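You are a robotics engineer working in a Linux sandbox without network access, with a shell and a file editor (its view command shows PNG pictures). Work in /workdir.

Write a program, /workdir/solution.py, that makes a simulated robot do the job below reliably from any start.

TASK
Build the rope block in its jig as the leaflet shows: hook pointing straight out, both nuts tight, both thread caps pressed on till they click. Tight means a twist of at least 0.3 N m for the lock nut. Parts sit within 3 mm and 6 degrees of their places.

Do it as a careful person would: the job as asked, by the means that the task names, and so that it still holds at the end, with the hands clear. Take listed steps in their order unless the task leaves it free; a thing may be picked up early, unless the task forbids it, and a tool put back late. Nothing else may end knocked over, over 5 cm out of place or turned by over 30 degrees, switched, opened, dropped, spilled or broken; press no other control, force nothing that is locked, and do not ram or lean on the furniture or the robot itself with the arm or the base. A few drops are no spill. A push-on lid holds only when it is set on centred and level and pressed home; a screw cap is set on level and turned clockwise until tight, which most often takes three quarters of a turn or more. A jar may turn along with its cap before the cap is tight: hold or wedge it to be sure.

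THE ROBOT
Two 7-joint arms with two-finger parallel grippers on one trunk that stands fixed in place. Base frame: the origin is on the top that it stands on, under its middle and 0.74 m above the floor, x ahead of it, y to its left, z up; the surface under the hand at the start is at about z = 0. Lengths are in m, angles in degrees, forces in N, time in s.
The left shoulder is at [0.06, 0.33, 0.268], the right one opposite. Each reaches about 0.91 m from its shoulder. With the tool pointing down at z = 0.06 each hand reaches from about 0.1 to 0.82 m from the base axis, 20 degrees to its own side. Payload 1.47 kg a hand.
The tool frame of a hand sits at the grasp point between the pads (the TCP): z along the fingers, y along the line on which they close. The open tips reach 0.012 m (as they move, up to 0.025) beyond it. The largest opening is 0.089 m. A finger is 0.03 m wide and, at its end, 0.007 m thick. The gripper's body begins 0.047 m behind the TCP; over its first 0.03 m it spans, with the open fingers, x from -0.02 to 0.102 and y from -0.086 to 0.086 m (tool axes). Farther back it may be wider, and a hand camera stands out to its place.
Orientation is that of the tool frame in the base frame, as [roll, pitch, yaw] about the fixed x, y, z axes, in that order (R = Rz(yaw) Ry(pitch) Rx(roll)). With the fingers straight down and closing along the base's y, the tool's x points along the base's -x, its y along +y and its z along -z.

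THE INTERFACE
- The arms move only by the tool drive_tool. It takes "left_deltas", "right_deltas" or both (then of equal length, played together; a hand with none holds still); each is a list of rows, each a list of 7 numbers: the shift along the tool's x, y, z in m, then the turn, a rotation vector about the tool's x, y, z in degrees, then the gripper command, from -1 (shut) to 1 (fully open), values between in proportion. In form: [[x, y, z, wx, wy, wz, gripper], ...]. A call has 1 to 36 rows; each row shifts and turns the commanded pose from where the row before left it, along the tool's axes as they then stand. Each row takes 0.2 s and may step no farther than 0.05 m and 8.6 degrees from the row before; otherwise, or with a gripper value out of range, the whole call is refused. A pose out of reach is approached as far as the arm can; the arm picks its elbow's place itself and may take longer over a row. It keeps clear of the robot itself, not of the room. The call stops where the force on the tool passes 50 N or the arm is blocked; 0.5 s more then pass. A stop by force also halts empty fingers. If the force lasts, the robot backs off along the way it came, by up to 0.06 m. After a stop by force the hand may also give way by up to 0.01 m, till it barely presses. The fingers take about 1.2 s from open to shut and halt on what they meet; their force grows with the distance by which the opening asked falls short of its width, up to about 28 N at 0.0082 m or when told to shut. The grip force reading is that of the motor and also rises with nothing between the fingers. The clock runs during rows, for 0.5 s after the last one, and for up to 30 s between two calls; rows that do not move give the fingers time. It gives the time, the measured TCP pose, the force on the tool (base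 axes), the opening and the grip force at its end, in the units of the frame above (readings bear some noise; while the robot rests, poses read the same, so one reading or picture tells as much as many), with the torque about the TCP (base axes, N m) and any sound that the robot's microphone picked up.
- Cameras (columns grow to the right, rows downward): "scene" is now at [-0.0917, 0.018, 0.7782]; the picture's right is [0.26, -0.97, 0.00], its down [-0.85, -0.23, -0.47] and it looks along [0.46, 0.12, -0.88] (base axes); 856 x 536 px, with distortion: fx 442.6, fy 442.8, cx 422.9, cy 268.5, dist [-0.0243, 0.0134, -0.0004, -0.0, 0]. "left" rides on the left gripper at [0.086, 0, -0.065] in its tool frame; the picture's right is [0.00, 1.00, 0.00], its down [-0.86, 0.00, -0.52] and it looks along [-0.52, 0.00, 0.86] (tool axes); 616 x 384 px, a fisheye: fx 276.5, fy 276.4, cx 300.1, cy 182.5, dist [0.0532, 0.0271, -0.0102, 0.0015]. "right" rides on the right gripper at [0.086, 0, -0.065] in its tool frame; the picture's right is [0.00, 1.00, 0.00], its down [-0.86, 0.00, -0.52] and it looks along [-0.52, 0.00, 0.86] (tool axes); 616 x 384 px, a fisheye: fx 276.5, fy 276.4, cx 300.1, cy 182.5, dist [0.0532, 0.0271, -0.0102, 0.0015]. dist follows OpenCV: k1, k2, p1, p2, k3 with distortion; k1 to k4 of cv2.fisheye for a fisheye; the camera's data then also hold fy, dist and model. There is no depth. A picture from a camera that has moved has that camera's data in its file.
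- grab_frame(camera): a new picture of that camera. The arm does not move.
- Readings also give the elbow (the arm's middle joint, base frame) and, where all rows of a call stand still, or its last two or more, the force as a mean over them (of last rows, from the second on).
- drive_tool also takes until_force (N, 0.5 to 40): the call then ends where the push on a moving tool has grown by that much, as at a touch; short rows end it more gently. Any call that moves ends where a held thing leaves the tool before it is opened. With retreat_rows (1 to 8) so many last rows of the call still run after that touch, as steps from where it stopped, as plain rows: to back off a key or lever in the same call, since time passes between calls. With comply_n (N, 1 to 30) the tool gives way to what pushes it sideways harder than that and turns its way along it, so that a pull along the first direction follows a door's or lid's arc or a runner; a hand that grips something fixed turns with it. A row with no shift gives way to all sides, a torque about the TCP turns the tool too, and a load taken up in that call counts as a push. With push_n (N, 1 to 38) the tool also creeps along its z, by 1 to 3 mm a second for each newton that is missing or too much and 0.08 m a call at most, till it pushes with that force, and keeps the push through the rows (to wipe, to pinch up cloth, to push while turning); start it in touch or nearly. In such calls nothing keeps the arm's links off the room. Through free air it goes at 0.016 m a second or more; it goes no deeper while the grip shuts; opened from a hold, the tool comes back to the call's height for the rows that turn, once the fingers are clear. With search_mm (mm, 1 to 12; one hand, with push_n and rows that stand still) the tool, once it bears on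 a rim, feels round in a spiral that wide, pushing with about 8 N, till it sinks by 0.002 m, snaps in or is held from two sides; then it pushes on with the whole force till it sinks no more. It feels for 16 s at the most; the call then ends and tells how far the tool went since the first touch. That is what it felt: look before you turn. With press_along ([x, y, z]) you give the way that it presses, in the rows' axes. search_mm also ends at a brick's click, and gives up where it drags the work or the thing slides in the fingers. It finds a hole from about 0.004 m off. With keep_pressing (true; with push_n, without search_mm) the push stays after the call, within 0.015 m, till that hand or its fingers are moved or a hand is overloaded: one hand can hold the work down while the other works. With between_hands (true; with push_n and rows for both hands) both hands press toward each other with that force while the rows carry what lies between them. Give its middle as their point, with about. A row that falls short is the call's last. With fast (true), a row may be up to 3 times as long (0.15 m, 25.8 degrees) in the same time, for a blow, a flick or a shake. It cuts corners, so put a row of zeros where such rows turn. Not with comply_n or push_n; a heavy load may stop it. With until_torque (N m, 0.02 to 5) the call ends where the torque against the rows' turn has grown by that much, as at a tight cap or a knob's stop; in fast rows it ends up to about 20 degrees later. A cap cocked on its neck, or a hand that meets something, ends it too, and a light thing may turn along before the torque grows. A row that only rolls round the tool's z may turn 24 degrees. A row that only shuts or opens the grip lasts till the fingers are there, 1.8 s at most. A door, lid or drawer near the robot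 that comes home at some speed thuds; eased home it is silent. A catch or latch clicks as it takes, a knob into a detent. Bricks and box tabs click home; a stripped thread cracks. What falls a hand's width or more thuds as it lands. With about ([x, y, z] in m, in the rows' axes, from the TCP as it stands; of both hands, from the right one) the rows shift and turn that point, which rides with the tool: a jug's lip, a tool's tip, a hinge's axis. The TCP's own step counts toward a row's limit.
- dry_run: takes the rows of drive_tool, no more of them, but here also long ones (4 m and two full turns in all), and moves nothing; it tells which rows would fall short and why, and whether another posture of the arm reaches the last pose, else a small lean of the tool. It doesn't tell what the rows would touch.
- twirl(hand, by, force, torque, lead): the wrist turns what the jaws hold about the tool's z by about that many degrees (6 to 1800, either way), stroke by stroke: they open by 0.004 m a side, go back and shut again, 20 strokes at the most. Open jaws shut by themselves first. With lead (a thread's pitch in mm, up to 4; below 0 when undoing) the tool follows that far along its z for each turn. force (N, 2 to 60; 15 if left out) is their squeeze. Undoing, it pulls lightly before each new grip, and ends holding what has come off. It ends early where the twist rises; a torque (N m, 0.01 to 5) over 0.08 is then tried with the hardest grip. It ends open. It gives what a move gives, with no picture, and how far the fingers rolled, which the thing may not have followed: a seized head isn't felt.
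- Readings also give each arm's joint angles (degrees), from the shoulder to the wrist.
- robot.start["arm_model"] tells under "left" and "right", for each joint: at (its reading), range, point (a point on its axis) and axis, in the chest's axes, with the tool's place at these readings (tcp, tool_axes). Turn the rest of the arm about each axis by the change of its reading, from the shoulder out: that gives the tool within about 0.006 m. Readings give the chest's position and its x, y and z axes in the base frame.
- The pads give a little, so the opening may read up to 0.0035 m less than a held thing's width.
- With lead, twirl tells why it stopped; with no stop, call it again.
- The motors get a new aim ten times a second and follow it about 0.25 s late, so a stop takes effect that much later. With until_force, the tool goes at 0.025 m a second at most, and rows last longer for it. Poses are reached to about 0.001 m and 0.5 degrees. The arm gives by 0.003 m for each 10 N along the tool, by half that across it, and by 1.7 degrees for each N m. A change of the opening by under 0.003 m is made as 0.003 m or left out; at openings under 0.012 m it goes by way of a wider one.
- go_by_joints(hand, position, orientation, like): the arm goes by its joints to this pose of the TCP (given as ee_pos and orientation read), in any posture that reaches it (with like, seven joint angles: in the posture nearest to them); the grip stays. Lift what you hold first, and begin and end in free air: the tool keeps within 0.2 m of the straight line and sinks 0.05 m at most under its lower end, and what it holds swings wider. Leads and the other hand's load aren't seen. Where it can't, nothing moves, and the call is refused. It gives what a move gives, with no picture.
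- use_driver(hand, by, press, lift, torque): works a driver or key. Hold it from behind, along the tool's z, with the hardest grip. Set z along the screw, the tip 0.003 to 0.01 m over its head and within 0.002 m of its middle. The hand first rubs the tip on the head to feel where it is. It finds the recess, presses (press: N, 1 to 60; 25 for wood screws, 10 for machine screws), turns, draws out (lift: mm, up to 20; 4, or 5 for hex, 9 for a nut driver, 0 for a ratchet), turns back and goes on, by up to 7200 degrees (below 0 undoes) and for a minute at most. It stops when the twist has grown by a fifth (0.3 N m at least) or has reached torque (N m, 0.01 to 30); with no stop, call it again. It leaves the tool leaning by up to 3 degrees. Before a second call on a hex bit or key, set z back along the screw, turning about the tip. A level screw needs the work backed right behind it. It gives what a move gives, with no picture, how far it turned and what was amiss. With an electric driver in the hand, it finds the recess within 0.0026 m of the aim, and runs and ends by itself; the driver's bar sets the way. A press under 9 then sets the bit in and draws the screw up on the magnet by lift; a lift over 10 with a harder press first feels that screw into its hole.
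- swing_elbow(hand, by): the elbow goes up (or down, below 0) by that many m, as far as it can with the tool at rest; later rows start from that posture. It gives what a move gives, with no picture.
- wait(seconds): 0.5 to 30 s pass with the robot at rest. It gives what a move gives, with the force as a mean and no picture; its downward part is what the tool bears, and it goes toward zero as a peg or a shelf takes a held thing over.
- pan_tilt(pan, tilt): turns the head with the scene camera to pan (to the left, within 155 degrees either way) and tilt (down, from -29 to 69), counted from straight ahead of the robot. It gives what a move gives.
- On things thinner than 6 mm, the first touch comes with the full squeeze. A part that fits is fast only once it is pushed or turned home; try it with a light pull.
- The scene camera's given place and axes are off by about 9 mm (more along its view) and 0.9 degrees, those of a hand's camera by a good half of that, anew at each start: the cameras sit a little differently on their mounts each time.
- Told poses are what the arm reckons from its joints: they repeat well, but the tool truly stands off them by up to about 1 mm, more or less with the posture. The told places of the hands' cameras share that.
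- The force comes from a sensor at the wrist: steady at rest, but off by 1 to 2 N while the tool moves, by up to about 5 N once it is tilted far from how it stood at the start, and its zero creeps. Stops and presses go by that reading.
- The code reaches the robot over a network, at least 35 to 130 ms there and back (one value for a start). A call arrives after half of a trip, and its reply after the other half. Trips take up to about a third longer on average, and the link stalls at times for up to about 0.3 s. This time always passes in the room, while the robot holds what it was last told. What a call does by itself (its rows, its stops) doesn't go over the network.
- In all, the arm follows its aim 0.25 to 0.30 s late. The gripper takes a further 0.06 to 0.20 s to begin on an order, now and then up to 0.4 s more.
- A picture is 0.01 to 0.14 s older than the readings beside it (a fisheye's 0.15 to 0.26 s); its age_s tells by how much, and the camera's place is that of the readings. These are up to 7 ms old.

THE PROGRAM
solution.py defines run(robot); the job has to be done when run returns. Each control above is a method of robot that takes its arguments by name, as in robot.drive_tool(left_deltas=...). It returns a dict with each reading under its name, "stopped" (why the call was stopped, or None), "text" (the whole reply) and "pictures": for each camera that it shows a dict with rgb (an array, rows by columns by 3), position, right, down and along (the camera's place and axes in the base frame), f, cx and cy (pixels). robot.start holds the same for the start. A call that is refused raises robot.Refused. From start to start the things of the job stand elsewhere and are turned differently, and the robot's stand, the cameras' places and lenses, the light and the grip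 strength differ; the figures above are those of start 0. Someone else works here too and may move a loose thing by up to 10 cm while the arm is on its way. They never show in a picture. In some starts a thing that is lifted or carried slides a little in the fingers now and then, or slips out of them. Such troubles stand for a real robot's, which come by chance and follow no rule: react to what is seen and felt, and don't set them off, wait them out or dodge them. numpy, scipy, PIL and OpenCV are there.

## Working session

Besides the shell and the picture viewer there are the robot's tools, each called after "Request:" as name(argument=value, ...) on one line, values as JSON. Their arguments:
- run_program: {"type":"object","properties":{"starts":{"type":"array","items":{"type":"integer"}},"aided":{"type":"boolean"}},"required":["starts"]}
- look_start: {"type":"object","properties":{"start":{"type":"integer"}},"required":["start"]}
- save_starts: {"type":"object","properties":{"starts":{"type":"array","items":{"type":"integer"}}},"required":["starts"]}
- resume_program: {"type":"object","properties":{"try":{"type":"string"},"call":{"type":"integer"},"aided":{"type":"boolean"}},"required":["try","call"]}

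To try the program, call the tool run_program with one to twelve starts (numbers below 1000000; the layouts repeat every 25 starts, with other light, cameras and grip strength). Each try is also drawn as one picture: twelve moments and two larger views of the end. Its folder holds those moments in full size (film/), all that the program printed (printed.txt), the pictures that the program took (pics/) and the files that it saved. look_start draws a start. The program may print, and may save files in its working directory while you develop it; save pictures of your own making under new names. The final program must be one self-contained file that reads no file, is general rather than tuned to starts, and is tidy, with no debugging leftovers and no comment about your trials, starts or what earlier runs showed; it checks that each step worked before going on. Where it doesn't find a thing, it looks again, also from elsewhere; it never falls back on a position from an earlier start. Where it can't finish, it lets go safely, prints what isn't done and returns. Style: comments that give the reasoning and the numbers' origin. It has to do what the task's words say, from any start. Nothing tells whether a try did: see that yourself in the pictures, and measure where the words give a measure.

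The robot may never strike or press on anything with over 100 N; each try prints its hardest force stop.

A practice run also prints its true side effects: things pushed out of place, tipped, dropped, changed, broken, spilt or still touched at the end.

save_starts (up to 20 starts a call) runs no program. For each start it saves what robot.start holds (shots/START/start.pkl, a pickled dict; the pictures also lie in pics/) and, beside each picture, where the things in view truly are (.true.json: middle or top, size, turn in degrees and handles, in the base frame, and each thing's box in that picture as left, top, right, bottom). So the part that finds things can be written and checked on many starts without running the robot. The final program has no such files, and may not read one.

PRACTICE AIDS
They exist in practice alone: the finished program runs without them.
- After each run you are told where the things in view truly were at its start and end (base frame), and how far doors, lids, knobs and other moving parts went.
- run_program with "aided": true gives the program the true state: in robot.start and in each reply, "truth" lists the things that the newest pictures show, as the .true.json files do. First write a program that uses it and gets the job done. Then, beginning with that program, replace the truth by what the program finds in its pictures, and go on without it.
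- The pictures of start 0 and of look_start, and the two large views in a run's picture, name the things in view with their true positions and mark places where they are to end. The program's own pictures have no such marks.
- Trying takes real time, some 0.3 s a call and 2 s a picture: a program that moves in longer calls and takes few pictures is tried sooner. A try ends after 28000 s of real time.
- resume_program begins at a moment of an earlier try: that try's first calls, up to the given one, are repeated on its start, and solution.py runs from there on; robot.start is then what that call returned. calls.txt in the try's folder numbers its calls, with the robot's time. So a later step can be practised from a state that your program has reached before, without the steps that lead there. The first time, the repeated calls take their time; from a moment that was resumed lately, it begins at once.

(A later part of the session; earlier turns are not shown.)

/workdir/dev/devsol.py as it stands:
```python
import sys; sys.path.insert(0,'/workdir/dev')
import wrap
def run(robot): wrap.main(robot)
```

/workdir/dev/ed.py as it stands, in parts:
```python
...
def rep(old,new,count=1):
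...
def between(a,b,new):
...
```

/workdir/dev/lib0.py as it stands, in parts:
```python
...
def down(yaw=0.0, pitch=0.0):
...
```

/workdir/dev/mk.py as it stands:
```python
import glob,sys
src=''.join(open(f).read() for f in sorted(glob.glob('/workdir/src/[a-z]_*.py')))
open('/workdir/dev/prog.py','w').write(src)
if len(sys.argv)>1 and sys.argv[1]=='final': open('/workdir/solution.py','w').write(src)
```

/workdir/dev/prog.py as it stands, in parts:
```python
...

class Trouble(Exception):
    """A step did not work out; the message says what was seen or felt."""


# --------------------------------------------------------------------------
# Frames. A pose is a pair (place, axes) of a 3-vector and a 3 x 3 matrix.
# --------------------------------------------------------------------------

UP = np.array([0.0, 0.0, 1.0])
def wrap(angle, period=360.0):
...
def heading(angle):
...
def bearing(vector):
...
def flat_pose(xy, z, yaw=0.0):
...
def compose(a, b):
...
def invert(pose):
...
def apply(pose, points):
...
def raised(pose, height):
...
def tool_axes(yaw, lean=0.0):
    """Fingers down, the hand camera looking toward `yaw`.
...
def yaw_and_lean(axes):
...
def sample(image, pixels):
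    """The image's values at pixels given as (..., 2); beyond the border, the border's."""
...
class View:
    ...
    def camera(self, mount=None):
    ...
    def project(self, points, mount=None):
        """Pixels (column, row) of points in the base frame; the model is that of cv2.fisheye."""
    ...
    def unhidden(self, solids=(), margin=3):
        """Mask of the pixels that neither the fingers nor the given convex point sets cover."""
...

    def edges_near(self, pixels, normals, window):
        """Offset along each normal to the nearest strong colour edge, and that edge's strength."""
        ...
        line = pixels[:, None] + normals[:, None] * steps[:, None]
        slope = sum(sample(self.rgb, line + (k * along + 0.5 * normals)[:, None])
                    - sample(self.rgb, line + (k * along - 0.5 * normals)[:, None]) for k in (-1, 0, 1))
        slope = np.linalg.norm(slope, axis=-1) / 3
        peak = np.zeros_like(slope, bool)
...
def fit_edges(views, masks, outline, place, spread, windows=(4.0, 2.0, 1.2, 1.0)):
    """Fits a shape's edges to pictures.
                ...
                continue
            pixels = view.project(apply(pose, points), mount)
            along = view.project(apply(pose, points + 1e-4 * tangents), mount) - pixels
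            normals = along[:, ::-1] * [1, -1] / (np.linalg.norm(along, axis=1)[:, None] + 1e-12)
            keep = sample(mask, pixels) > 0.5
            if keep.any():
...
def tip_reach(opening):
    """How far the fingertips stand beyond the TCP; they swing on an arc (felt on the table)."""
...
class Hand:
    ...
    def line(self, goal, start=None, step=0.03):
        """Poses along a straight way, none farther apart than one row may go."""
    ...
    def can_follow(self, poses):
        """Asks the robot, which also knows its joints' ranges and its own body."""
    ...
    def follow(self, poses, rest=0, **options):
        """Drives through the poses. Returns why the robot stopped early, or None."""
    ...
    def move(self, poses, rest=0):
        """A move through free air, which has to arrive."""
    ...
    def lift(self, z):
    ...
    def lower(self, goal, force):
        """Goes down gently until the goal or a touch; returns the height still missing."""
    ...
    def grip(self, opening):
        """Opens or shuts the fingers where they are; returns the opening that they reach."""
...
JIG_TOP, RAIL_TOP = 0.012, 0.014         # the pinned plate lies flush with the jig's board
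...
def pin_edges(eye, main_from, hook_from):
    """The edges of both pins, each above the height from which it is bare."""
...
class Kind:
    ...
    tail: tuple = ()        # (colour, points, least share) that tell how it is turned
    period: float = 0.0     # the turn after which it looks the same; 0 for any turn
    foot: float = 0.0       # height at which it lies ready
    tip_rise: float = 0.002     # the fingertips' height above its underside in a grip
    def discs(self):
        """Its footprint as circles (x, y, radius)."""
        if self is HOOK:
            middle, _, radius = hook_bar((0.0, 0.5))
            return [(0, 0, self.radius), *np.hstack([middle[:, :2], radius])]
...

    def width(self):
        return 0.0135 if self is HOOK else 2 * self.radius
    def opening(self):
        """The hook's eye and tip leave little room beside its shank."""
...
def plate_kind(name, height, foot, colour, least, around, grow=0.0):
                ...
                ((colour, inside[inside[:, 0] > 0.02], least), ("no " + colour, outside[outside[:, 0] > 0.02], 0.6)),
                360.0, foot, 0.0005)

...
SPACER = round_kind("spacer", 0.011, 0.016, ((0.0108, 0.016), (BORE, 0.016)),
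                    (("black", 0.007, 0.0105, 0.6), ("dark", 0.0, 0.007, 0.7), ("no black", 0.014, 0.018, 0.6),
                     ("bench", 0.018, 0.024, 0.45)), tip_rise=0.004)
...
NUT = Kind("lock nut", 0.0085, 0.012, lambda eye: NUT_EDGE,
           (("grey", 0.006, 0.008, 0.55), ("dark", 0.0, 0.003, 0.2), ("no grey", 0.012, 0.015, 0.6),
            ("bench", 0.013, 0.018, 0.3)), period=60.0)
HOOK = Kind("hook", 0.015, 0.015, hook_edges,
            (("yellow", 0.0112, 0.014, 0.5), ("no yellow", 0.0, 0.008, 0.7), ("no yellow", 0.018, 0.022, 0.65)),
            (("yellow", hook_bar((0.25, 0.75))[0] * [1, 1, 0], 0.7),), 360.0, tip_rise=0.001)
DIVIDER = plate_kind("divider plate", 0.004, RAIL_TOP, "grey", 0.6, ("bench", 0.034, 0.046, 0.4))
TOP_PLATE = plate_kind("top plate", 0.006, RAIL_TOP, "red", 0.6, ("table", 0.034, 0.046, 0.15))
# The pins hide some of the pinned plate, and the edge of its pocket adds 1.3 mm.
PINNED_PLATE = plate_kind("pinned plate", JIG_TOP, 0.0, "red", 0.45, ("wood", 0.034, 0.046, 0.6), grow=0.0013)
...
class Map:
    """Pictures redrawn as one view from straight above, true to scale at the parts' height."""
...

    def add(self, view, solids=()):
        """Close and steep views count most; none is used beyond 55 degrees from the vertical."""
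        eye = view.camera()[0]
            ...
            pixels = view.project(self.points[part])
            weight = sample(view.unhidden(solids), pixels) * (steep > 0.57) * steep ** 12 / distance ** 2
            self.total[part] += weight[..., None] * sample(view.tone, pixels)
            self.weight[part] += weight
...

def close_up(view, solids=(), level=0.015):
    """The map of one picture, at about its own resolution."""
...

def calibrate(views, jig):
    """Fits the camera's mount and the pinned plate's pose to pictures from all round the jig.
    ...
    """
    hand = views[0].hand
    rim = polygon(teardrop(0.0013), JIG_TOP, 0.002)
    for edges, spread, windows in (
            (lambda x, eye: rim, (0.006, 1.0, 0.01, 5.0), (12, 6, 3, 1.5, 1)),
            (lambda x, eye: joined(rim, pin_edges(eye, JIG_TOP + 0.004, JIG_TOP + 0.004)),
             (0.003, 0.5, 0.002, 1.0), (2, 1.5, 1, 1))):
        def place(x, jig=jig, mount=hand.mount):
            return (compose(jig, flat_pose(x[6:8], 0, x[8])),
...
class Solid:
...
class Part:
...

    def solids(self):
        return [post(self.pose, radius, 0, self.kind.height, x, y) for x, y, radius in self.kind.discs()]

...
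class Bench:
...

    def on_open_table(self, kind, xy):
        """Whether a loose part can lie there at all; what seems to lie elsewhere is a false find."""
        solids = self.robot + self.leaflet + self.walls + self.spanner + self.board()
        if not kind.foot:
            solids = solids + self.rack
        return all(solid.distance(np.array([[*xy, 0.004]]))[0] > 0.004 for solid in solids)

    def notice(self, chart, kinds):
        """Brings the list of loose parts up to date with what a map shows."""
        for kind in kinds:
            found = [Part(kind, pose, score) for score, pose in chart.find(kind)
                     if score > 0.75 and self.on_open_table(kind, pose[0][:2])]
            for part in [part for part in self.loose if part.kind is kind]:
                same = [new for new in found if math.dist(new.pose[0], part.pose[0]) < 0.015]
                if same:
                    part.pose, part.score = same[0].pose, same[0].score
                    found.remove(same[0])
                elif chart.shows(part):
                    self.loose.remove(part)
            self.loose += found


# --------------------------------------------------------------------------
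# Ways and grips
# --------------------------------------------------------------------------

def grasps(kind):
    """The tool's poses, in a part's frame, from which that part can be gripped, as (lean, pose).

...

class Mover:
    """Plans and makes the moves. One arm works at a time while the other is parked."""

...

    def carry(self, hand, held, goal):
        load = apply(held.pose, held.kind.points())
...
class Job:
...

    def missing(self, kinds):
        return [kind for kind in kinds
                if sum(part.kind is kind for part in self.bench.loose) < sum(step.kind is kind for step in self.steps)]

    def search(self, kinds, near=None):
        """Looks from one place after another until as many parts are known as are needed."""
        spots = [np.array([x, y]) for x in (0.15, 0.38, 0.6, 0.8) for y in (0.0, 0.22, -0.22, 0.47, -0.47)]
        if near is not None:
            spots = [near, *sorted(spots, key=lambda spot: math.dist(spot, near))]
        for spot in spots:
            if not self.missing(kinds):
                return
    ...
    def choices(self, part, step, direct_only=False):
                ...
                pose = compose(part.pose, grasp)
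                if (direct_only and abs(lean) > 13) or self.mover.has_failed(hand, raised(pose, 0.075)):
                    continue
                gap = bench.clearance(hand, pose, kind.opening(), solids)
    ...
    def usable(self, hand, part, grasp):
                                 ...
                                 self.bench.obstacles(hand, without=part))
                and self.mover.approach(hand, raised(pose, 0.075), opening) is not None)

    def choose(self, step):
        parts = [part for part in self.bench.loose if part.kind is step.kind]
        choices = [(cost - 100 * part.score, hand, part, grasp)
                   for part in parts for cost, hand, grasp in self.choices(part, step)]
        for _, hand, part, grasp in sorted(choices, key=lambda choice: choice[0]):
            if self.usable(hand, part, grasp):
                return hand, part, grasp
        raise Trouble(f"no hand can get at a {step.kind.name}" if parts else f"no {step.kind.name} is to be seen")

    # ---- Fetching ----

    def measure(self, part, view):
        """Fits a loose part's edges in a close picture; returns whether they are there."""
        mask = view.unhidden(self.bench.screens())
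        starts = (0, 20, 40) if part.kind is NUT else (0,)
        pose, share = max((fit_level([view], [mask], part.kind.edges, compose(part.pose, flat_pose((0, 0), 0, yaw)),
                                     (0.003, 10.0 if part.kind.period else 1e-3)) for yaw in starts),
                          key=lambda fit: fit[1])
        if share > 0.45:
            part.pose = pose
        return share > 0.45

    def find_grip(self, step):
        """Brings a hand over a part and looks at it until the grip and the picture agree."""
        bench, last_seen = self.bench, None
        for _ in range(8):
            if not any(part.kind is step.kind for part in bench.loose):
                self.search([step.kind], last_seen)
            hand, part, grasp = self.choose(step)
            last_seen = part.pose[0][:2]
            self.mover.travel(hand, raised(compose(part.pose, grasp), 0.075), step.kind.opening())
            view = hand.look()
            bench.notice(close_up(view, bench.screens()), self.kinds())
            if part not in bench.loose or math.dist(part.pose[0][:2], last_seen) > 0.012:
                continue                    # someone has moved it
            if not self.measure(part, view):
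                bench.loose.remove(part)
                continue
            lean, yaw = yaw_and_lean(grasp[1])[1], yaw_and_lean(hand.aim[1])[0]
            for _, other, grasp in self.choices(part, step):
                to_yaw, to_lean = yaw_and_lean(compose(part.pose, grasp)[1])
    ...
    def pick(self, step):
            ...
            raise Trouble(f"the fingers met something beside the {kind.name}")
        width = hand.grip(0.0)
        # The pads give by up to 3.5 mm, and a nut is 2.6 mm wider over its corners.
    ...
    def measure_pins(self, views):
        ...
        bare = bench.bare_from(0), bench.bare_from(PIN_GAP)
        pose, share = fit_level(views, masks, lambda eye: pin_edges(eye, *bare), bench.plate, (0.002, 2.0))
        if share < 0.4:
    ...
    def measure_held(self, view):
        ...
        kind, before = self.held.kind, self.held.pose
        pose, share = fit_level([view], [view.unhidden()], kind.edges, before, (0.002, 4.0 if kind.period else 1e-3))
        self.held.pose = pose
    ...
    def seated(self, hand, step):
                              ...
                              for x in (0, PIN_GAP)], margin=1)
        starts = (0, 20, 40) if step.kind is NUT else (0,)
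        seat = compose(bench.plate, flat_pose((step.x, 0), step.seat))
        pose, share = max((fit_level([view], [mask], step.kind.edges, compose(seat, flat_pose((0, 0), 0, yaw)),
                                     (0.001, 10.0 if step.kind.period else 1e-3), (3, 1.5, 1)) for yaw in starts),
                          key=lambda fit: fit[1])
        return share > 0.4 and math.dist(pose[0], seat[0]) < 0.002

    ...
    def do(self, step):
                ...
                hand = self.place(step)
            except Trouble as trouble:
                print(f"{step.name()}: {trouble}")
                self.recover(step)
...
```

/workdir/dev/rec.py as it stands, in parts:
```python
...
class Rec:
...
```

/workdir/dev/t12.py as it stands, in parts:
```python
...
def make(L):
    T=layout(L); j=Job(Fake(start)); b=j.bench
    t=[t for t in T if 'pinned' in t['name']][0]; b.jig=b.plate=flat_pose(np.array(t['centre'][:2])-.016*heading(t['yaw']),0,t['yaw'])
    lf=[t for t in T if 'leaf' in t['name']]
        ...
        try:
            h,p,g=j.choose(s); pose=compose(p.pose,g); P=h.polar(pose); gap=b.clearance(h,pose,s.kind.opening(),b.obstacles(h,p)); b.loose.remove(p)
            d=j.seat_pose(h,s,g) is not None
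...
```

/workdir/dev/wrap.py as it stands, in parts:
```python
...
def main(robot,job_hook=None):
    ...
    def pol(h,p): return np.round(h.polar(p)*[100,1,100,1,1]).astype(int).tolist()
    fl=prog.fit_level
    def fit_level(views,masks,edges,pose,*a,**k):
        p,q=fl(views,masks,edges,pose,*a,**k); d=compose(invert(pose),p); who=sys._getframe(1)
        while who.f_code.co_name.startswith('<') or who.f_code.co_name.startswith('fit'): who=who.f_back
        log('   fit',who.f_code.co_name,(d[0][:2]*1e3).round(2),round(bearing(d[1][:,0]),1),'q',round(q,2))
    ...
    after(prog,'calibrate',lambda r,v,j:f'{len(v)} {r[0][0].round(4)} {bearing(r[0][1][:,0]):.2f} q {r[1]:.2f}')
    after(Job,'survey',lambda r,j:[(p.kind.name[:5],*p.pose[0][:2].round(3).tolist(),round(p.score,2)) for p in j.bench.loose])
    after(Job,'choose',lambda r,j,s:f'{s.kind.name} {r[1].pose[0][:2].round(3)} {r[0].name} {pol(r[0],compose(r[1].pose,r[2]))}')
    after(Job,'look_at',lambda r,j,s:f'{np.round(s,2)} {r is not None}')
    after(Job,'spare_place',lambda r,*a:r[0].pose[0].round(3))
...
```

```bash
cd /workdir/dev && cat > e1.py <<'E'
from ed import *
# --- coarse search before the edge fit
rep('''    def edges_near(self, pixels, normals, window):''','''    def trace(self, pose, points, tangents, mount=None):
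        """Pixels and unit normals of edge points that are given in a shape's frame."""
        pixels = self.project(apply(pose, points), mount)
        along = self.project(apply(pose, points + 1e-4 * tangents), mount) - pixels
        return pixels, along[:, ::-1] * [1, -1] / (np.linalg.norm(along, axis=1)[:, None] + 1e-12)

    def slope(self, pixels, normals):
        """How fast the colour changes across an edge, in grey levels a pixel."""
        return sample(self.rgb, pixels + 0.5 * normals) - sample(self.rgb, pixels - 0.5 * normals)

    def edges_near(self, pixels, normals, window):''')
rep('''        slope = sum(sample(self.rgb, line + (k * along + 0.5 * normals)[:, None])
                    - sample(self.rgb, line + (k * along - 0.5 * normals)[:, None]) for k in (-1, 0, 1))
''','''        slope = sum(self.slope(line + k * along[:, None], normals[:, None]) for k in (-1, 0, 1))
''')
rep('''            pixels = view.project(apply(pose, points), mount)
            along = view.project(apply(pose, points + 1e-4 * tangents), mount) - pixels
            normals = along[:, ::-1] * [1, -1] / (np.linalg.norm(along, axis=1)[:, None] + 1e-12)
            keep =''','''            pixels, normals = view.trace(pose, points, tangents, mount)
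            keep =''')
rep('''        if self is HOOK:
            middle, _, radius''','''        if self is HOOK:
            middle, _, radius''')
rep('''    def width(self):''','''    def turns(self):
        """The turns to try when its edges are sought: any for a nut, a few degrees for the rest."""
        return range(-30, 30, 10) if self is NUT else range(-6, 7, 2) if self.tail else (0,)

    def width(self):''')
rep('''period: float = 0.0     # the turn after which it looks the same; 0 for any turn
    foot''','foot')
rep(''',
            ("bench", 0.013, 0.018, 0.3)), period=60.0)''',''',
            ("bench", 0.013, 0.018, 0.3)))''')
rep(', 360.0, tip_rise=0.001)',', tip_rise=0.001)')
rep('''                360.0, foot, 0.0005)''','''                foot, 0.0005)''')
rep('''("table", 0.034, 0.046, 0.15))''','''("bench", 0.034, 0.046, 0.4))''')
between('def close_up(','def calibrate(views','''def close_up(view, solids=()):
    """The map of one picture, at about its own resolution and up to 46 degrees from the vertical."""
    eye = view.camera()[0]
    return Map(eye[:2] - 1.05 * eye[2], eye[:2] + 1.05 * eye[2], min(eye[2] / 220, 0.0015)).add(view, solids, 46)


def fit_level(views, masks, edges, pose, spread, windows):
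    """Fits the place and turn of a shape that lies level; returns its pose and the fit's share."""
    def place(x):
        return compose(pose, flat_pose(x, 0, x[2])), None

    x, share = fit_edges(views, masks, lambda x, eye: edges(eye), place, [spread[0], *spread], windows)
    return place(x)[0], share


def locate(views, masks, edges, pose, reach, turns):
    """As `fit_level`, for a shape within `reach` of a pose and turned from it by one of `turns`.

    Rims and bores lie so close together that a fit could settle on the wrong ones, so it
    begins from the point of a grid where the whole outline lies best on edges.
    """
    steps = np.arange(-reach, reach + 1e-6, 0.0005)
    shifts = np.array([(x, y, 0) for x in steps for y in steps if math.hypot(x, y) <= reach]) @ pose[1].T
    starts = []
    for yaw in turns:
        start, score = compose(pose, flat_pose((0, 0), 0, yaw)), np.zeros(len(shifts))
        for view, mask in zip(views, masks):
            points, tangents = edges(apply(invert(start), view.camera()[0]))
            pixels, normals = view.trace(start, points, tangents)
            slope = view.slope(view.project(apply(start, points) + shifts[:, None]), normals)
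            score += np.tanh(np.linalg.norm(slope, axis=-1) / 12) @ sample(mask, pixels)
        starts.append((score.max(), (start[0] + shifts[score.argmax()], start[1])))
    start = max(starts, key=lambda item: item[0])[1]
    return fit_level(views, masks, edges, start, (0.001, 3.0 if len(turns) > 1 else 1e-3), (1.5, 1.0, 1.0))


''')
rep('''    def add(self, view, solids=()):
        """Close and steep views count most; none is used beyond 55 degrees from the vertical."""''','''    def add(self, view, solids=(), slant=55):
        """Close and steep views count most; none is used beyond `slant` degrees from the vertical."""''')
rep('''            weight = sample(view.unhidden(solids), pixels) * (steep > 0.57) * steep ** 12 / distance ** 2
''','''            usable = sample(view.unhidden(solids), pixels) * (steep > heading(slant)[0])
            weight = usable * steep ** 12 / distance ** 2
''')
rep('''    hand = views[0].hand
    rim =''','''    hand = views[0].hand
    # The mount's error shifts the plate another way in each picture, so the mean place is near the truth.
    seen = [pose for view in views for _, pose in close_up(view).find(PINNED_PLATE)[:1]
            if math.dist(pose[0], jig[0]) < 0.03]
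    if seen:
        jig = flat_pose(np.mean([pose[0] for pose in seen], axis=0), 0, bearing(sum(pose[1][:, 0] for pose in seen)))
    rim =''')
rep('''    def solids(self):
        return [post(self.pose''','''    def offset(self, other):
        """How far the farthest bit of it lies from the same bit of another part."""
        spots = [(x, y, 0) for x, y, _ in self.kind.discs()]
        return np.linalg.norm(apply(self.pose, spots) - apply(other.pose, spots), axis=1).max()

    def solids(self):
        return [post(self.pose''')
between('    def on_open_table(','','''    def on_open_table(self, kind, xy):
        """Whether a loose part can lie there at all; what seems to lie elsewhere is a false find.

        The dark gaps between the table's edge and the wall look much like spacers.
        """
        spot = np.array([[*xy, 0.004]])
        solids = self.robot + self.leaflet + self.spanner + self.board() + ([] if kind.foot else self.rack)
        return (all(solid.distance(spot)[0] > 0.004 for solid in solids)
                and all(wall.distance(spot)[0] > 0.06 for wall in self.walls))

    def notice(self, chart, kinds):
        """Brings the list of loose parts up to date with what a map shows.

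        Colours place a part only to some millimetres, so one that is found about where it
        was known to be keeps its place.
        """
        for kind in kinds:
            found = [Part(kind, pose, score) for score, pose in chart.find(kind)
                     if score > 0.75 and self.on_open_table(kind, pose[0][:2])]
            for part in [part for part in self.loose if part.kind is kind]:
                same = next((new for new in found if new.offset(part) < 0.008), None)
                if same:
                    part.score = max(part.score, same.score)
                    found.remove(same)
                elif chart.shows(part) or any(math.dist(new.pose[0], part.pose[0]) < 2 * kind.radius for new in found):
                    self.loose.remove(part)
            self.loose += found
''')
between('    def measure(self, part','    def find_grip','''    def measure(self, part, view):
        """Fits a loose part's edges in a close picture; returns whether they are there."""
        pose, share = locate([view], [view.unhidden(self.bench.screens())], part.kind.edges, part.pose,
                             0.009, part.kind.turns())
        if share > 0.45:
            part.pose = pose
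        return share > 0.45

''')
rep('''fit_level(views, masks, lambda eye: pin_edges(eye, *bare), bench.plate, (0.002, 2.0))''','''locate(views, masks, lambda eye: pin_edges(eye, *bare), bench.plate, 0.003, range(-4, 5, 2))''')
rep('''fit_level([view], [view.unhidden()], kind.edges, before, (0.002, 4.0 if kind.period else 1e-3))''','''locate([view], [view.unhidden()], kind.edges, before, 0.005, kind.turns())''')
between('        starts = (0, 20, 40) if step.kind is NUT','        return share > 0.4 and math.dist(pose[0], seat[0])','''        seat = compose(bench.plate, flat_pose((step.x, 0), step.seat))
        pose, share = locate([view], [mask], step.kind.edges, seat, 0.004, step.kind.turns())
''')
E
python3 e1.py && python3 mk.py && cat > t14.py <<'E'
from rv import *
import time
d,calls,fits,state=open_run('020_start22')
H,V=views(calls,state)
for f in fits:
    if f['who']=='measure':
        v=V[f['calls'][0]]; t0=time.time()
        p,q=locate([v],[v.unhidden()],SPACER.edges,f['start'],.009,(0,))
        t=min(v.truth,key=lambda t:math.dist(t['centre'],p[0])); print((p[0]-t['centre'])[:2]*1e3,q,time.time()-t0)
for run in ('020_start1','020_start22'):
  d,calls,fits,state=open_run(run)
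  H,V=views(calls)
  t=[t for v in V.values() for t in v.truth if 'pinned' in t['name']][0]; c=np.array(t['centre'][:2])-.016*heading(t['yaw'])
  for n in H:
    vs=[v for v in V.values() if v.hand is H[n] and v.tool[0][2]<.2 and v.call<=104]
    if not vs: continue
    m=H[n].mount
    for e in((.013,0),(0,-.015),(-.01,.01)):
        H[n].mount=m; t0=time.time()
        j,q=calibrate(vs,flat_pose(c+e,0,t['yaw']+3)); print(run,n,((j[0][:2]-c)*1e3).round(1),round(bearing(j[1][:,0]),2),round(q,2),round(time.time()-t0,1))
E
python3 t14.py
```

```text
[-1.41410735 -0.21736021] 0.9583333333333334 0.02826690673828125
[-0.29925236  0.06455322] 0.9583333333333334 0.017715930938720703
020_start1 left [-0.6 -0.3] -90.16 0.88 1.2
020_start1 left [-0.6 -0.3] -90.16 0.88 1.2
020_start1 left [-0.6 -0.3] -90.16 0.88 1.2
020_start22 left [-0.1  0.3] -90.09 0.89 1.0
020_start22 left [-0.1  0.3] -90.09 0.89 1.0
020_start22 left [-0.1  0.3] -90.09 0.89 1.0
020_start22 right [-0.6 -0.1] -89.95 0.92 1.0
020_start22 right [-0.6 -0.1] -89.95 0.92 1.1
020_start22 right [-0.6 -0.1] -89.95 0.92 1.1
```

```bash
cd /workdir/dev && cat > e2.py <<'E'
from ed import *
rep('''class Mover:
''','''def hover(pose):
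    """The pose above a grip from which the part is looked at; a lean that lowers the camera needs more."""
    return raised(pose, 0.075 + 0.002 * max(0, yaw_and_lean(pose[1])[1]))


class Mover:
''')
rep('self.mover.has_failed(hand, raised(pose, 0.075)):\n                    continue','self.mover.has_failed(hand, hover(pose)):\n                    continue')
rep('self.mover.approach(hand, raised(pose, 0.075), opening)','self.mover.approach(hand, hover(pose), opening)')
between('    def choose(self, step):','    # ---- Fetching','''    def choose(self, step):
        """The best (hand, part, grasp) for a step, or None."""
        choices = [(cost - 100 * part.score, hand, part, grasp) for part in self.bench.lying(step.kind)
                   for cost, hand, grasp in self.choices(part, step)]
        return next((choice[1:] for choice in sorted(choices, key=lambda choice: choice[0])
                     if self.usable(*choice[1:])), None)

    def better_place(self, part, step):
        """A shift over free ground that brings a part to where it can be gripped, or None."""
        bench, kind, before = self.bench, part.kind, part.pose
        solids = [solid for solid in bench.obstacles(self.hands[0], without=part) if solid not in bench.rack]
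        if before[0][2] > 0:        # a plate stays on its rails
            ways = [side * bench.jig[1][:, 1] for side in (1, -1)]
        else:
            solids, ways = solids + bench.rack, [np.r_[heading(angle), 0] for angle in range(0, 360, 30)]
        points = apply(before, kind.points())
        least = min(0.006, min(solid.distance(points).min() for solid in solids)) - 0.001
        best, best_cost = None, math.inf
        for shift in (length * way for length in (0.04, 0.07) for way in ways):
            swept = np.vstack([points + u * shift for u in (0.25, 0.5, 0.75, 1)])
            if (min(solid.distance(swept).min() for solid in solids) > least
                    and bench.ground(before[0] + 1.3 * shift) == before[0][2]):
                part.pose = before[0] + shift, before[1]
                cost = min((choice[0] for choice in self.choices(part, step)), default=math.inf)
                part.pose = before
                if cost < best_cost:
                    best, best_cost = shift, cost
        return best

    def drag(self, part, shift):
        """Slides a part that no grip can reach, such as a plate close to a shoulder, under the shut fingertips."""
        bench = self.bench
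        top = apply(part.pose, (0.016 if part.kind.foot else 0, 0, part.kind.height))
        hands = sorted(self.hands, key=lambda hand: math.dist(hand.shoulder, top))
        for lean, hand, roll in itertools.product((0, 12, 24, -20), hands, (0, 30, -30, 60, -60, 90, -90)):
            axes = tool_axes(bearing(top - hand.shoulder) + 180 + roll, lean)
            pose = top - axes @ [0.015 * np.sign(lean), 0, tip_reach(0)], axes
            way = [(pose[0] + u * shift, axes) for u in (0, 0.5, 1)]
            if (not self.mover.has_failed(hand, hover(pose))
                    and self.mover.clear(hand, way, 0.0, bench.obstacles(hand, without=part))
                    and self.mover.approach(hand, hover(pose), 0.0)):
                break
        else:
            return False
        self.mover.travel(hand, hover(pose), 0.0)
        if self.still_there(hand, part):
            self.mover.reach_down(hand, pose, 0.012)
            hand.lower(raised(pose, -0.004), 3)
            # Two millimetres deeper make about 6 N, and the pads grip better than the ground.
            hand.follow(hand.line((hand.aim[0] + shift - 0.002 * UP, axes), raised(hand.aim, -0.002), 0.006), rest=1)
            part.pose = part.pose[0] + shift, part.pose[1]
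            hand.lift(hover(pose)[0][2])
        return True

''')
between('    def find_grip(self, step):','        width = hand.grip(0.0)','''    def still_there(self, hand, part):
        """Looks at a part and its neighbours from close by; returns whether it lies where it was seen."""
        bench, view = self.bench, hand.look()
        bench.notice(close_up(view, bench.screens()), self.kinds())
        for other in bench.loose:
            if other is not part and math.dist(other.pose[0], part.pose[0]) < 0.09:
                self.measure(other, view)
        if part in bench.loose and not self.measure(part, view):
            bench.loose.remove(part)
        return part in bench.loose

    def find_grip(self, step):
        """Brings a hand over a part and looks at it until the grip and the picture agree."""
        bench, last_seen = self.bench, None
        for _ in range(8):
            choice = self.choose(step)
            if choice is None:
                shifts = ((part, self.better_place(part, step)) for part in bench.lying(step.kind))
                if not any(shift is not None and self.drag(part, shift) for part, shift in shifts):
                    self.look_again(step.kind, last_seen)
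                continue
            hand, part, grasp = choice
            last_seen = part.pose[0][:2]
            yaw, lean = yaw_and_lean(compose(part.pose, grasp)[1])
            self.mover.travel(hand, hover(compose(part.pose, grasp)), step.kind.opening())
            if not self.still_there(hand, part):
                continue
            for _, other, grasp in self.choices(part, step):
                to_yaw, to_lean = yaw_and_lean(compose(part.pose, grasp)[1])
                if (other is hand and abs(to_lean - lean) < 1 and abs(wrap(to_yaw - yaw)) < 35
                        and self.usable(hand, part, grasp)):
                    return hand, part, grasp
        raise Trouble(f"no hand can get at a {step.kind.name}")

    def look_again(self, kind, last_seen):
        """Forgets the parts of a kind, and seeks them anew, first where they were."""
        known = self.bench.lying(kind)
        self.bench.loose = [part for part in self.bench.loose if part not in known]
        self.search([kind], [part.pose[0][:2] for part in known] + ([] if last_seen is None else [last_seen]))
        if not self.bench.lying(kind):
            raise Stuck(f"no {kind.name} is to be seen")

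    def pick(self, step):
        hand, part, grasp = self.find_grip(step)
        kind, pose = part.kind, compose(part.pose, grasp)
        self.mover.reach_down(hand, pose, 0.024)
        if hand.lower(pose, 6) > 0.003:
            raise Trouble(f"the fingers met something beside the {kind.name}")
''')
rep('''    def carry(self, hand, held, goal):''','''    def reach_down(self, hand, pose, short):
        """Goes from the hover pose to just above a pose, if the robot can follow all the way down."""
        way = hand.line(hover(pose)) + hand.line(raised(pose, short), hover(pose), 0.02)
        if not hand.can_follow(way + [pose]):
            self.failed.append((hand, hover(pose)))
            raise Trouble(f"the {hand.name} arm cannot reach down there")
        hand.move(way, rest=1)

    def carry(self, hand, held, goal):''')
rep('''class Trouble(Exception):
    """A step did not work out; the message says what was seen or felt."""
''','''class Trouble(Exception):
    """A step did not work out; the message says what was seen or felt."""


class Stuck(Exception):
    """The job cannot be finished, and another try would not help."""
''')
between('    def missing(self, kinds):','            if not self.missing(kinds):','''    def missing(self, kinds):
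        return [kind for kind in kinds if len(self.bench.lying(kind)) < sum(step.kind is kind for step in self.steps)]

    def search(self, kinds, likely=()):
        """Looks from one place after another until as many parts are known as are needed."""
        spots = [np.array([x, y]) for x in (0.15, 0.38, 0.6, 0.8) for y in (0.0, 0.22, -0.22, 0.47, -0.47)]
        if likely:
            spots = [*likely, *sorted(spots, key=lambda spot: math.dist(spot, likely[0]))]
        for spot in spots:
''')
rep('''    def on_open_table(self''','''    def lying(self, kind):
        return [part for part in self.loose if part.kind is kind]

    def ground(self, place):
        """The height of what lies under a place: the rack's rails, the jig's board or the table."""
        spot = np.array([[*place[:2], 0.004]])
        for solids, height in ((self.rack, RAIL_TOP), (self.board(), JIG_TOP)):
            if any(solid.distance(spot)[0] < 0 for solid in solids):
                return height
        return 0.0

    def on_open_table(self''')
rep('for part in [part for part in self.loose if part.kind is kind]:','for part in self.lying(kind):')
rep('''    except Trouble as trouble:
        print(f"Stopped''','''    except (Trouble, Stuck, robot.Refused) as trouble:
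        print(f"Stopped''')
E
python3 e2.py && python3 mk.py && python3 - <<'E'
import re
s=open('/workdir/dev/wrap.py').read()
s=s.replace("lambda r,j,s:f'{s.kind.name} {r[1]","lambda r,j,s:r and f'{s.kind.name} {r[1]")
s=s.replace("while who.f_code.co_name.startswith('<') or","while who.f_code.co_name.startswith(('<','locate')) or")
s=s.replace("    fl=prog.fit_level\n","    fl=prog.fit_level; lc=prog.locate; first=[None]\n    def locate(views,masks,edges,pose,*a):\n        first[0]=pose; return lc(views,masks,edges,pose,*a)\n    prog.locate=locate\n")
s=s.replace("p,q=fl(views,masks,edges,pose,*a,**k); d=","p,q=fl(views,masks,edges,pose,*a,**k); pose=first[0] or pose; first[0]=None; d=")
s=s.replace("    after(Job,'look_at'","    after(Job,'drag',lambda r,j,p,s:f'{p.kind.name} {s.round(3)} {r}')\n    after(Job,'look_at'")
s=s.replace("round(p.score,2))","round(float(p.score),2))")
open('/workdir/dev/wrap.py','w').write(s)
s=open('/workdir/dev/t12.py').read()
s=s.replace("t=[t for t in T if 'pinned' in t['name']][0]; b.jig","t=([t for t in T if 'pinned' in t['name']] or [dict(centre={12:(.3,-.046),18:(.25,.004)}.get(L),yaw=-90)])[0]; b.jig")
s=s.replace("h,p,g=j.choose(s);","c=j.choose(s)\n            if not c:\n                if not b.lying(s.kind): raise Trouble('no '+s.kind.name)\n                p=b.lying(s.kind)[0]; sh=j.better_place(p,s); o.append(f'<DRAG {s.kind.name} {sh if sh is None else sh.round(2)}>')\n                if sh is None: raise Trouble('stuck')\n                p.pose=p.pose[0]+sh,p.pose[1]; c=j.choose(s)\n            h,p,g=c;")
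s=s.replace("t0=time.time()\n","t0=time.time()\n    if b.walls: o.append(f'wall {min(b.walls[0].distance(p.pose[0][None])[0] for p in b.loose):.2f} ')\n",1)
open('/workdir/dev/t12.py','w').write(s)
E
(python3 t12.py $(seq 0 12) > /tmp/a.txt 2>&1 & python3 t12.py $(seq 13 24) > /tmp/b.txt 2>&1; wait); cat /tmp/a.txt /tmp/b.txt | cut -c1-420
```

```text
0 10 wall 0.30 llrr[brass  r0.56 roll-156 lean10 gap15]ll[hook r0.33 roll-3 lean0 gap20 RELAY]rll[sheave r0.17 roll-5 lean10 gap20]rrlrl
1 11 wall 0.29 llrllrrrlrlrrr
2 8 wall 0.29 rrlrr[sheave r0.78 roll-22 lean-20 gap9 RELAY]lrll[sheave r0.82 roll-2 lean-40 gap20 RELAY]lrr[lock n r0.74 roll6 lean-12 gap20]lr[thread r0.33 roll-117 lean-12 gap9]
3 9 wall 0.31 llrl[brass  r0.12 roll-2 lean20 gap20 RELAY]llrl[spacer r0.13 roll-5 lean20 gap20 RELAY]lrlrll
4 11 wall 0.15 rlrl[brass  r0.14 roll3 lean20 gap20 RELAY]l[sheave r0.18 roll8 lean10 gap20]lrlr[sheave r0.52 roll125 lean10 gap20]rllll
5 10 rlrll[sheave r0.18 roll-2 lean10 gap20]l<DRAG divider plate [0.07 0.   0.  ]>rrr[sheave r0.55 roll-149 lean20 gap12 RELAY]rrrlr[thread r0.13 roll-32 lean20 gap13 RELAY]
6 11 wall 0.27 llrlllrl[spacer r0.34 roll-113 lean-6 gap5]l[sheave r0.12 roll-1 lean20 gap20 RELAY]rrlrl
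7 12 wall 0.30 lrrlll<DRAG divider plate [0.07 0.   0.  ]>rrl[sheave r0.17 roll7 lean10 gap20]rlrrr
8 10 wall 0.29 llrlll<DRAG divider plate [0.07 0.   0.  ]>rl[spacer r0.34 roll81 lean10 gap9]r[sheave r0.53 roll-16 lean-6 gap20]rrlrr
9 11 wall 0.30 rrl[divide r0.71 roll24 lean-6 gap6]l[brass  r0.38 roll2 lean10 gap20]lrr[divide r0.71 roll-26 lean-6 gap6]rrlrrlr
10 10 wall 0.28 llrlll<DRAG divider plate [0.07 0.   0.  ]>rl[spacer r0.12 roll-1 lean20 gap20 RELAY]lrrlrl
11 10 wall 0.28 llrlll<DRAG divider plate [0.07 0.   0.  ]>rll[sheave r0.16 roll-0 lean10 gap20]rlrrr
12 10 wall 0.22 llrlllr[divide r0.18 roll-92 lean-12 gap6]rlrrl[lock n r0.14 roll144 lean-12 gap7]rr
13 11 llrlllrl[spacer r0.18 roll-5 lean10 gap20]lrllrr
14 12 wall 0.26 llrlllrlrrrrrl
15 10 wall 0.17 llrlllrl[spacer r0.18 roll-5 lean10 gap20]l[sheave r0.13 roll3 lean20 gap20 RELAY]rrrrl
16 12 wall 0.23 rrrrrrl[divide r0.71 roll21 lean-6 gap6]rr[sheave r0.12 roll-2 lean20 gap20 RELAY]lrr[lock n r0.59 roll-140 lean28 gap14 RELAY]rl
17 9 wall 0.26 lrrlll<DRAG divider plate [0.07 0.   0.  ]>rl[spacer r0.10 roll5 lean20 gap15 RELAY]rrlllr
18 11 wall 0.29 llrr[brass  r0.53 roll-148 lean10 gap20]rl[hook r0.38 roll12 lean0 gap20 RELAY]<DRAG divider plate [0.07 0.   0.  ]>rll[sheave r0.16 roll4 lean10 gap20]rrlrr
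19 11 wall 0.28 llrlll[hook r0.42 roll6 lean-12 gap4]<DRAG divider plate [0.07 0.   0.  ]>rl[spacer r0.12 roll-0 lean20 gap20 RELAY]lrrrll
20 11 llrrlrrrlrl<DRAG lock nut [ 0.06 -0.04  0.  ]>rrl
21 9 llrrrrrlr[sheave r0.53 roll-32 lean-6 gap17]rrrlr
22 10 wall 0.31 rlrlllrllrllll
23 8 wall 0.27 rlrll[sheave r0.15 roll-6 lean10 gap20]l<DRAG divider plate [0.07 0.   0.  ]>rll[sheave r0.15 roll0 lean20 gap20 RELAY]rrllr
24 8 wall 0.22 llrlllrll[sheave r0.15 roll6 lean10 gap20]rrlll
```

```bash
cd /workdir && cp dev/devsol.py solution.py
```

```text
(no output)
```

Request:
run_program(starts=[1,5], aided=true)

```text
start 1: the program ran to its end; ended at 1196 s after 474 calls; force stops 0; side effects: none; picture: runs/022_start1/film.png
truly, at the start (base frame, m): rope sheave middle [0.286, 0.375, 0.008], turned 148.0 degrees; rope sheave middle [0.325, 0.227, 0.008], turned 17.0 degrees; rope sheave middle [0.235, 0.108, 0.008], turned 155.0 degrees; divider plate middle [0.25, -0.323, 0.016], turned -90.0 degrees; black spacer middle [0.401, -0.113, 0.008], turned -75.0 degrees; divider plate middle [0.34, -0.323, 0.016], turned -90.0 degrees; black spacer middle [0.463, 0.296, 0.008], turned -43.0 degrees; top cheek plate middle [0.43, -0.323, 0.017], turned -90.0 degrees; brass hook bush middle [0.378, 0.308, 0.008], turned -171.0 degrees; lifting hook middle [0.471, 0.017, 0.008], turned 93.0 degrees; lock nut middle [0.341, 0.301, 0.006], turned 4.0 degrees; thread cap middle [0.467, -0.107, 0.008], turned 108.0 degrees; lock nut middle [0.466, -0.237, 0.006], turned 136.0 degrees; thread cap middle [0.212, -0.106, 0.008], turned 99.0 degrees; block leaflet middle [0.627, -0.119, 0.133], turned -90.0 degrees; pinned cheek plate middle [0.3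, -0.046, 0.051], turned -90.0 degrees
truly, at the end (base frame, m): rope sheave middle [0.302, -0.03, 0.06], turned 39.0 degrees; rope sheave middle [0.301, -0.03, 0.04], turned -61.0 degrees; rope sheave middle [0.301, -0.03, 0.02], turned 105.0 degrees; divider plate middle [0.3, -0.045, 0.05], turned -93.0 degrees; black spacer middle [0.299, -0.075, 0.06], turned -21.0 degrees; divider plate middle [0.3, -0.045, 0.03], turned -94.0 degrees; top cheek plate middle [0.301, -0.045, 0.071], turned -93.0 degrees; lifting hook middle [0.299, -0.11, 0.04], turned -93.0 degrees; lock nut middle [0.301, -0.03, 0.081], turned -57.0 degrees; thread cap middle [0.467, -0.107, 0.008], turned 108.0 degrees; lock nut middle [0.298, -0.076, 0.08], turned -83.0 degrees; thread cap middle [0.212, -0.106, 0.008], turned 99.0 degrees; pinned cheek plate middle [0.3, -0.046, 0.051], turned -93.0 degrees; block leaflet middle [0.627, -0.119, 0.133], turned -90.0 degrees; blue box spanner middle [0.33, -0.45, 0.054], turned 0.0 degrees
[474] Stopped: the right arm has no clear way. Not done: lock nut on the hook pin at 75 mm; thread cap on the main pin at 88 mm; thread cap on the hook pin at 88 mm

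start 5: the program ran to its end; ended at 242 s after 177 calls; force stops 0; side effects: none; picture: runs/022_start5/film.png
truly, at the start (base frame, m): rope sheave middle [0.151, 0.175, 0.008], turned -92.0 degrees; rope sheave middle [0.359, 0.033, 0.008], turned -61.0 degrees; rope sheave middle [0.063, 0.218, 0.008], turned -89.0 degrees; divider plate middle [0.2, -0.323, 0.016], turned -90.0 degrees; black spacer middle [0.347, -0.111, 0.008], turned -3.0 degrees; divider plate middle [0.29, -0.323, 0.016], turned -90.0 degrees; black spacer middle [0.144, -0.107, 0.008], turned 49.0 degrees; top cheek plate middle [0.38, -0.323, 0.017], turned -90.0 degrees; brass hook bush middle [0.255, 0.346, 0.008], turned -179.0 degrees; lifting hook middle [0.25, 0.11, 0.008], turned 131.0 degrees; lock nut middle [0.088, -0.117, 0.006], turned -116.0 degrees; thread cap middle [0.353, 0.204, 0.008], turned -174.0 degrees; lock nut middle [0.449, -0.11, 0.006], turned 26.0 degrees; thread cap middle [0.165, -0.25, 0.008], turned 95.0 degrees; blue box spanner middle [0.28, -0.45, 0.054], turned 0.0 degrees; pinned cheek plate middle [0.25, -0.046, 0.051], turned -90.0 degrees
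truly, at the end (base frame, m): rope sheave middle [0.151, 0.175, 0.008], turned -92.0 degrees; rope sheave middle [0.25, -0.029, 0.02], turned -104.0 degrees; rope sheave middle [0.063, 0.218, 0.008], turned -89.0 degrees; divider plate middle [0.2, -0.323, 0.016], turned -90.0 degrees; black spacer middle [0.25, -0.075, 0.02], turned 63.0 degrees; divider plate middle [0.301, -0.233, 0.002], turned -88.0 degrees; black spacer middle [0.144, -0.107, 0.008], turned 49.0 degrees; top cheek plate middle [0.38, -0.323, 0.017], turned -90.0 degrees; brass hook bush middle [0.255, 0.346, 0.008], turned -179.0 degrees; lifting hook middle [0.25, 0.11, 0.008], turned 131.0 degrees; lock nut middle [0.088, -0.117, 0.006], turned -116.0 degrees; thread cap middle [0.353, 0.204, 0.008], turned -174.0 degrees; lock nut middle [0.449, -0.11, 0.006], turned 26.0 degrees; thread cap middle [0.165, -0.25, 0.008], turned 95.0 degrees; pinned cheek plate middle [0.25, -0.046, 0.051], turned -90.0 degrees; block leaflet middle [0.62, -0.078, 0.133], turned -91.0 degrees
[175] divider plate on the main pin at 28 mm: the right arm did not arrive: stopped in row 6 (right hand): the held thing left the tool; the commanded pose is now the measured one
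[177] Stopped: the divider plate slipped out of the fingers. Not done: divider plate on the main pin at 28 mm; brass bush on the hook pin at 32 mm; sheave on the main pin at 32 mm; hook on the hook pin at 32 mm; divider plate on the main pin at 48 mm; spacer on the hook pin at 52 mm; sheave on the main pin at 52 mm; top plate on the main pin at 68 mm; lock nut on the main pin at 75 mm; lock nut on the hook pin at 75 mm; thread cap on the main pin at 88 mm; thread cap on the hook pin at 88 mm
```

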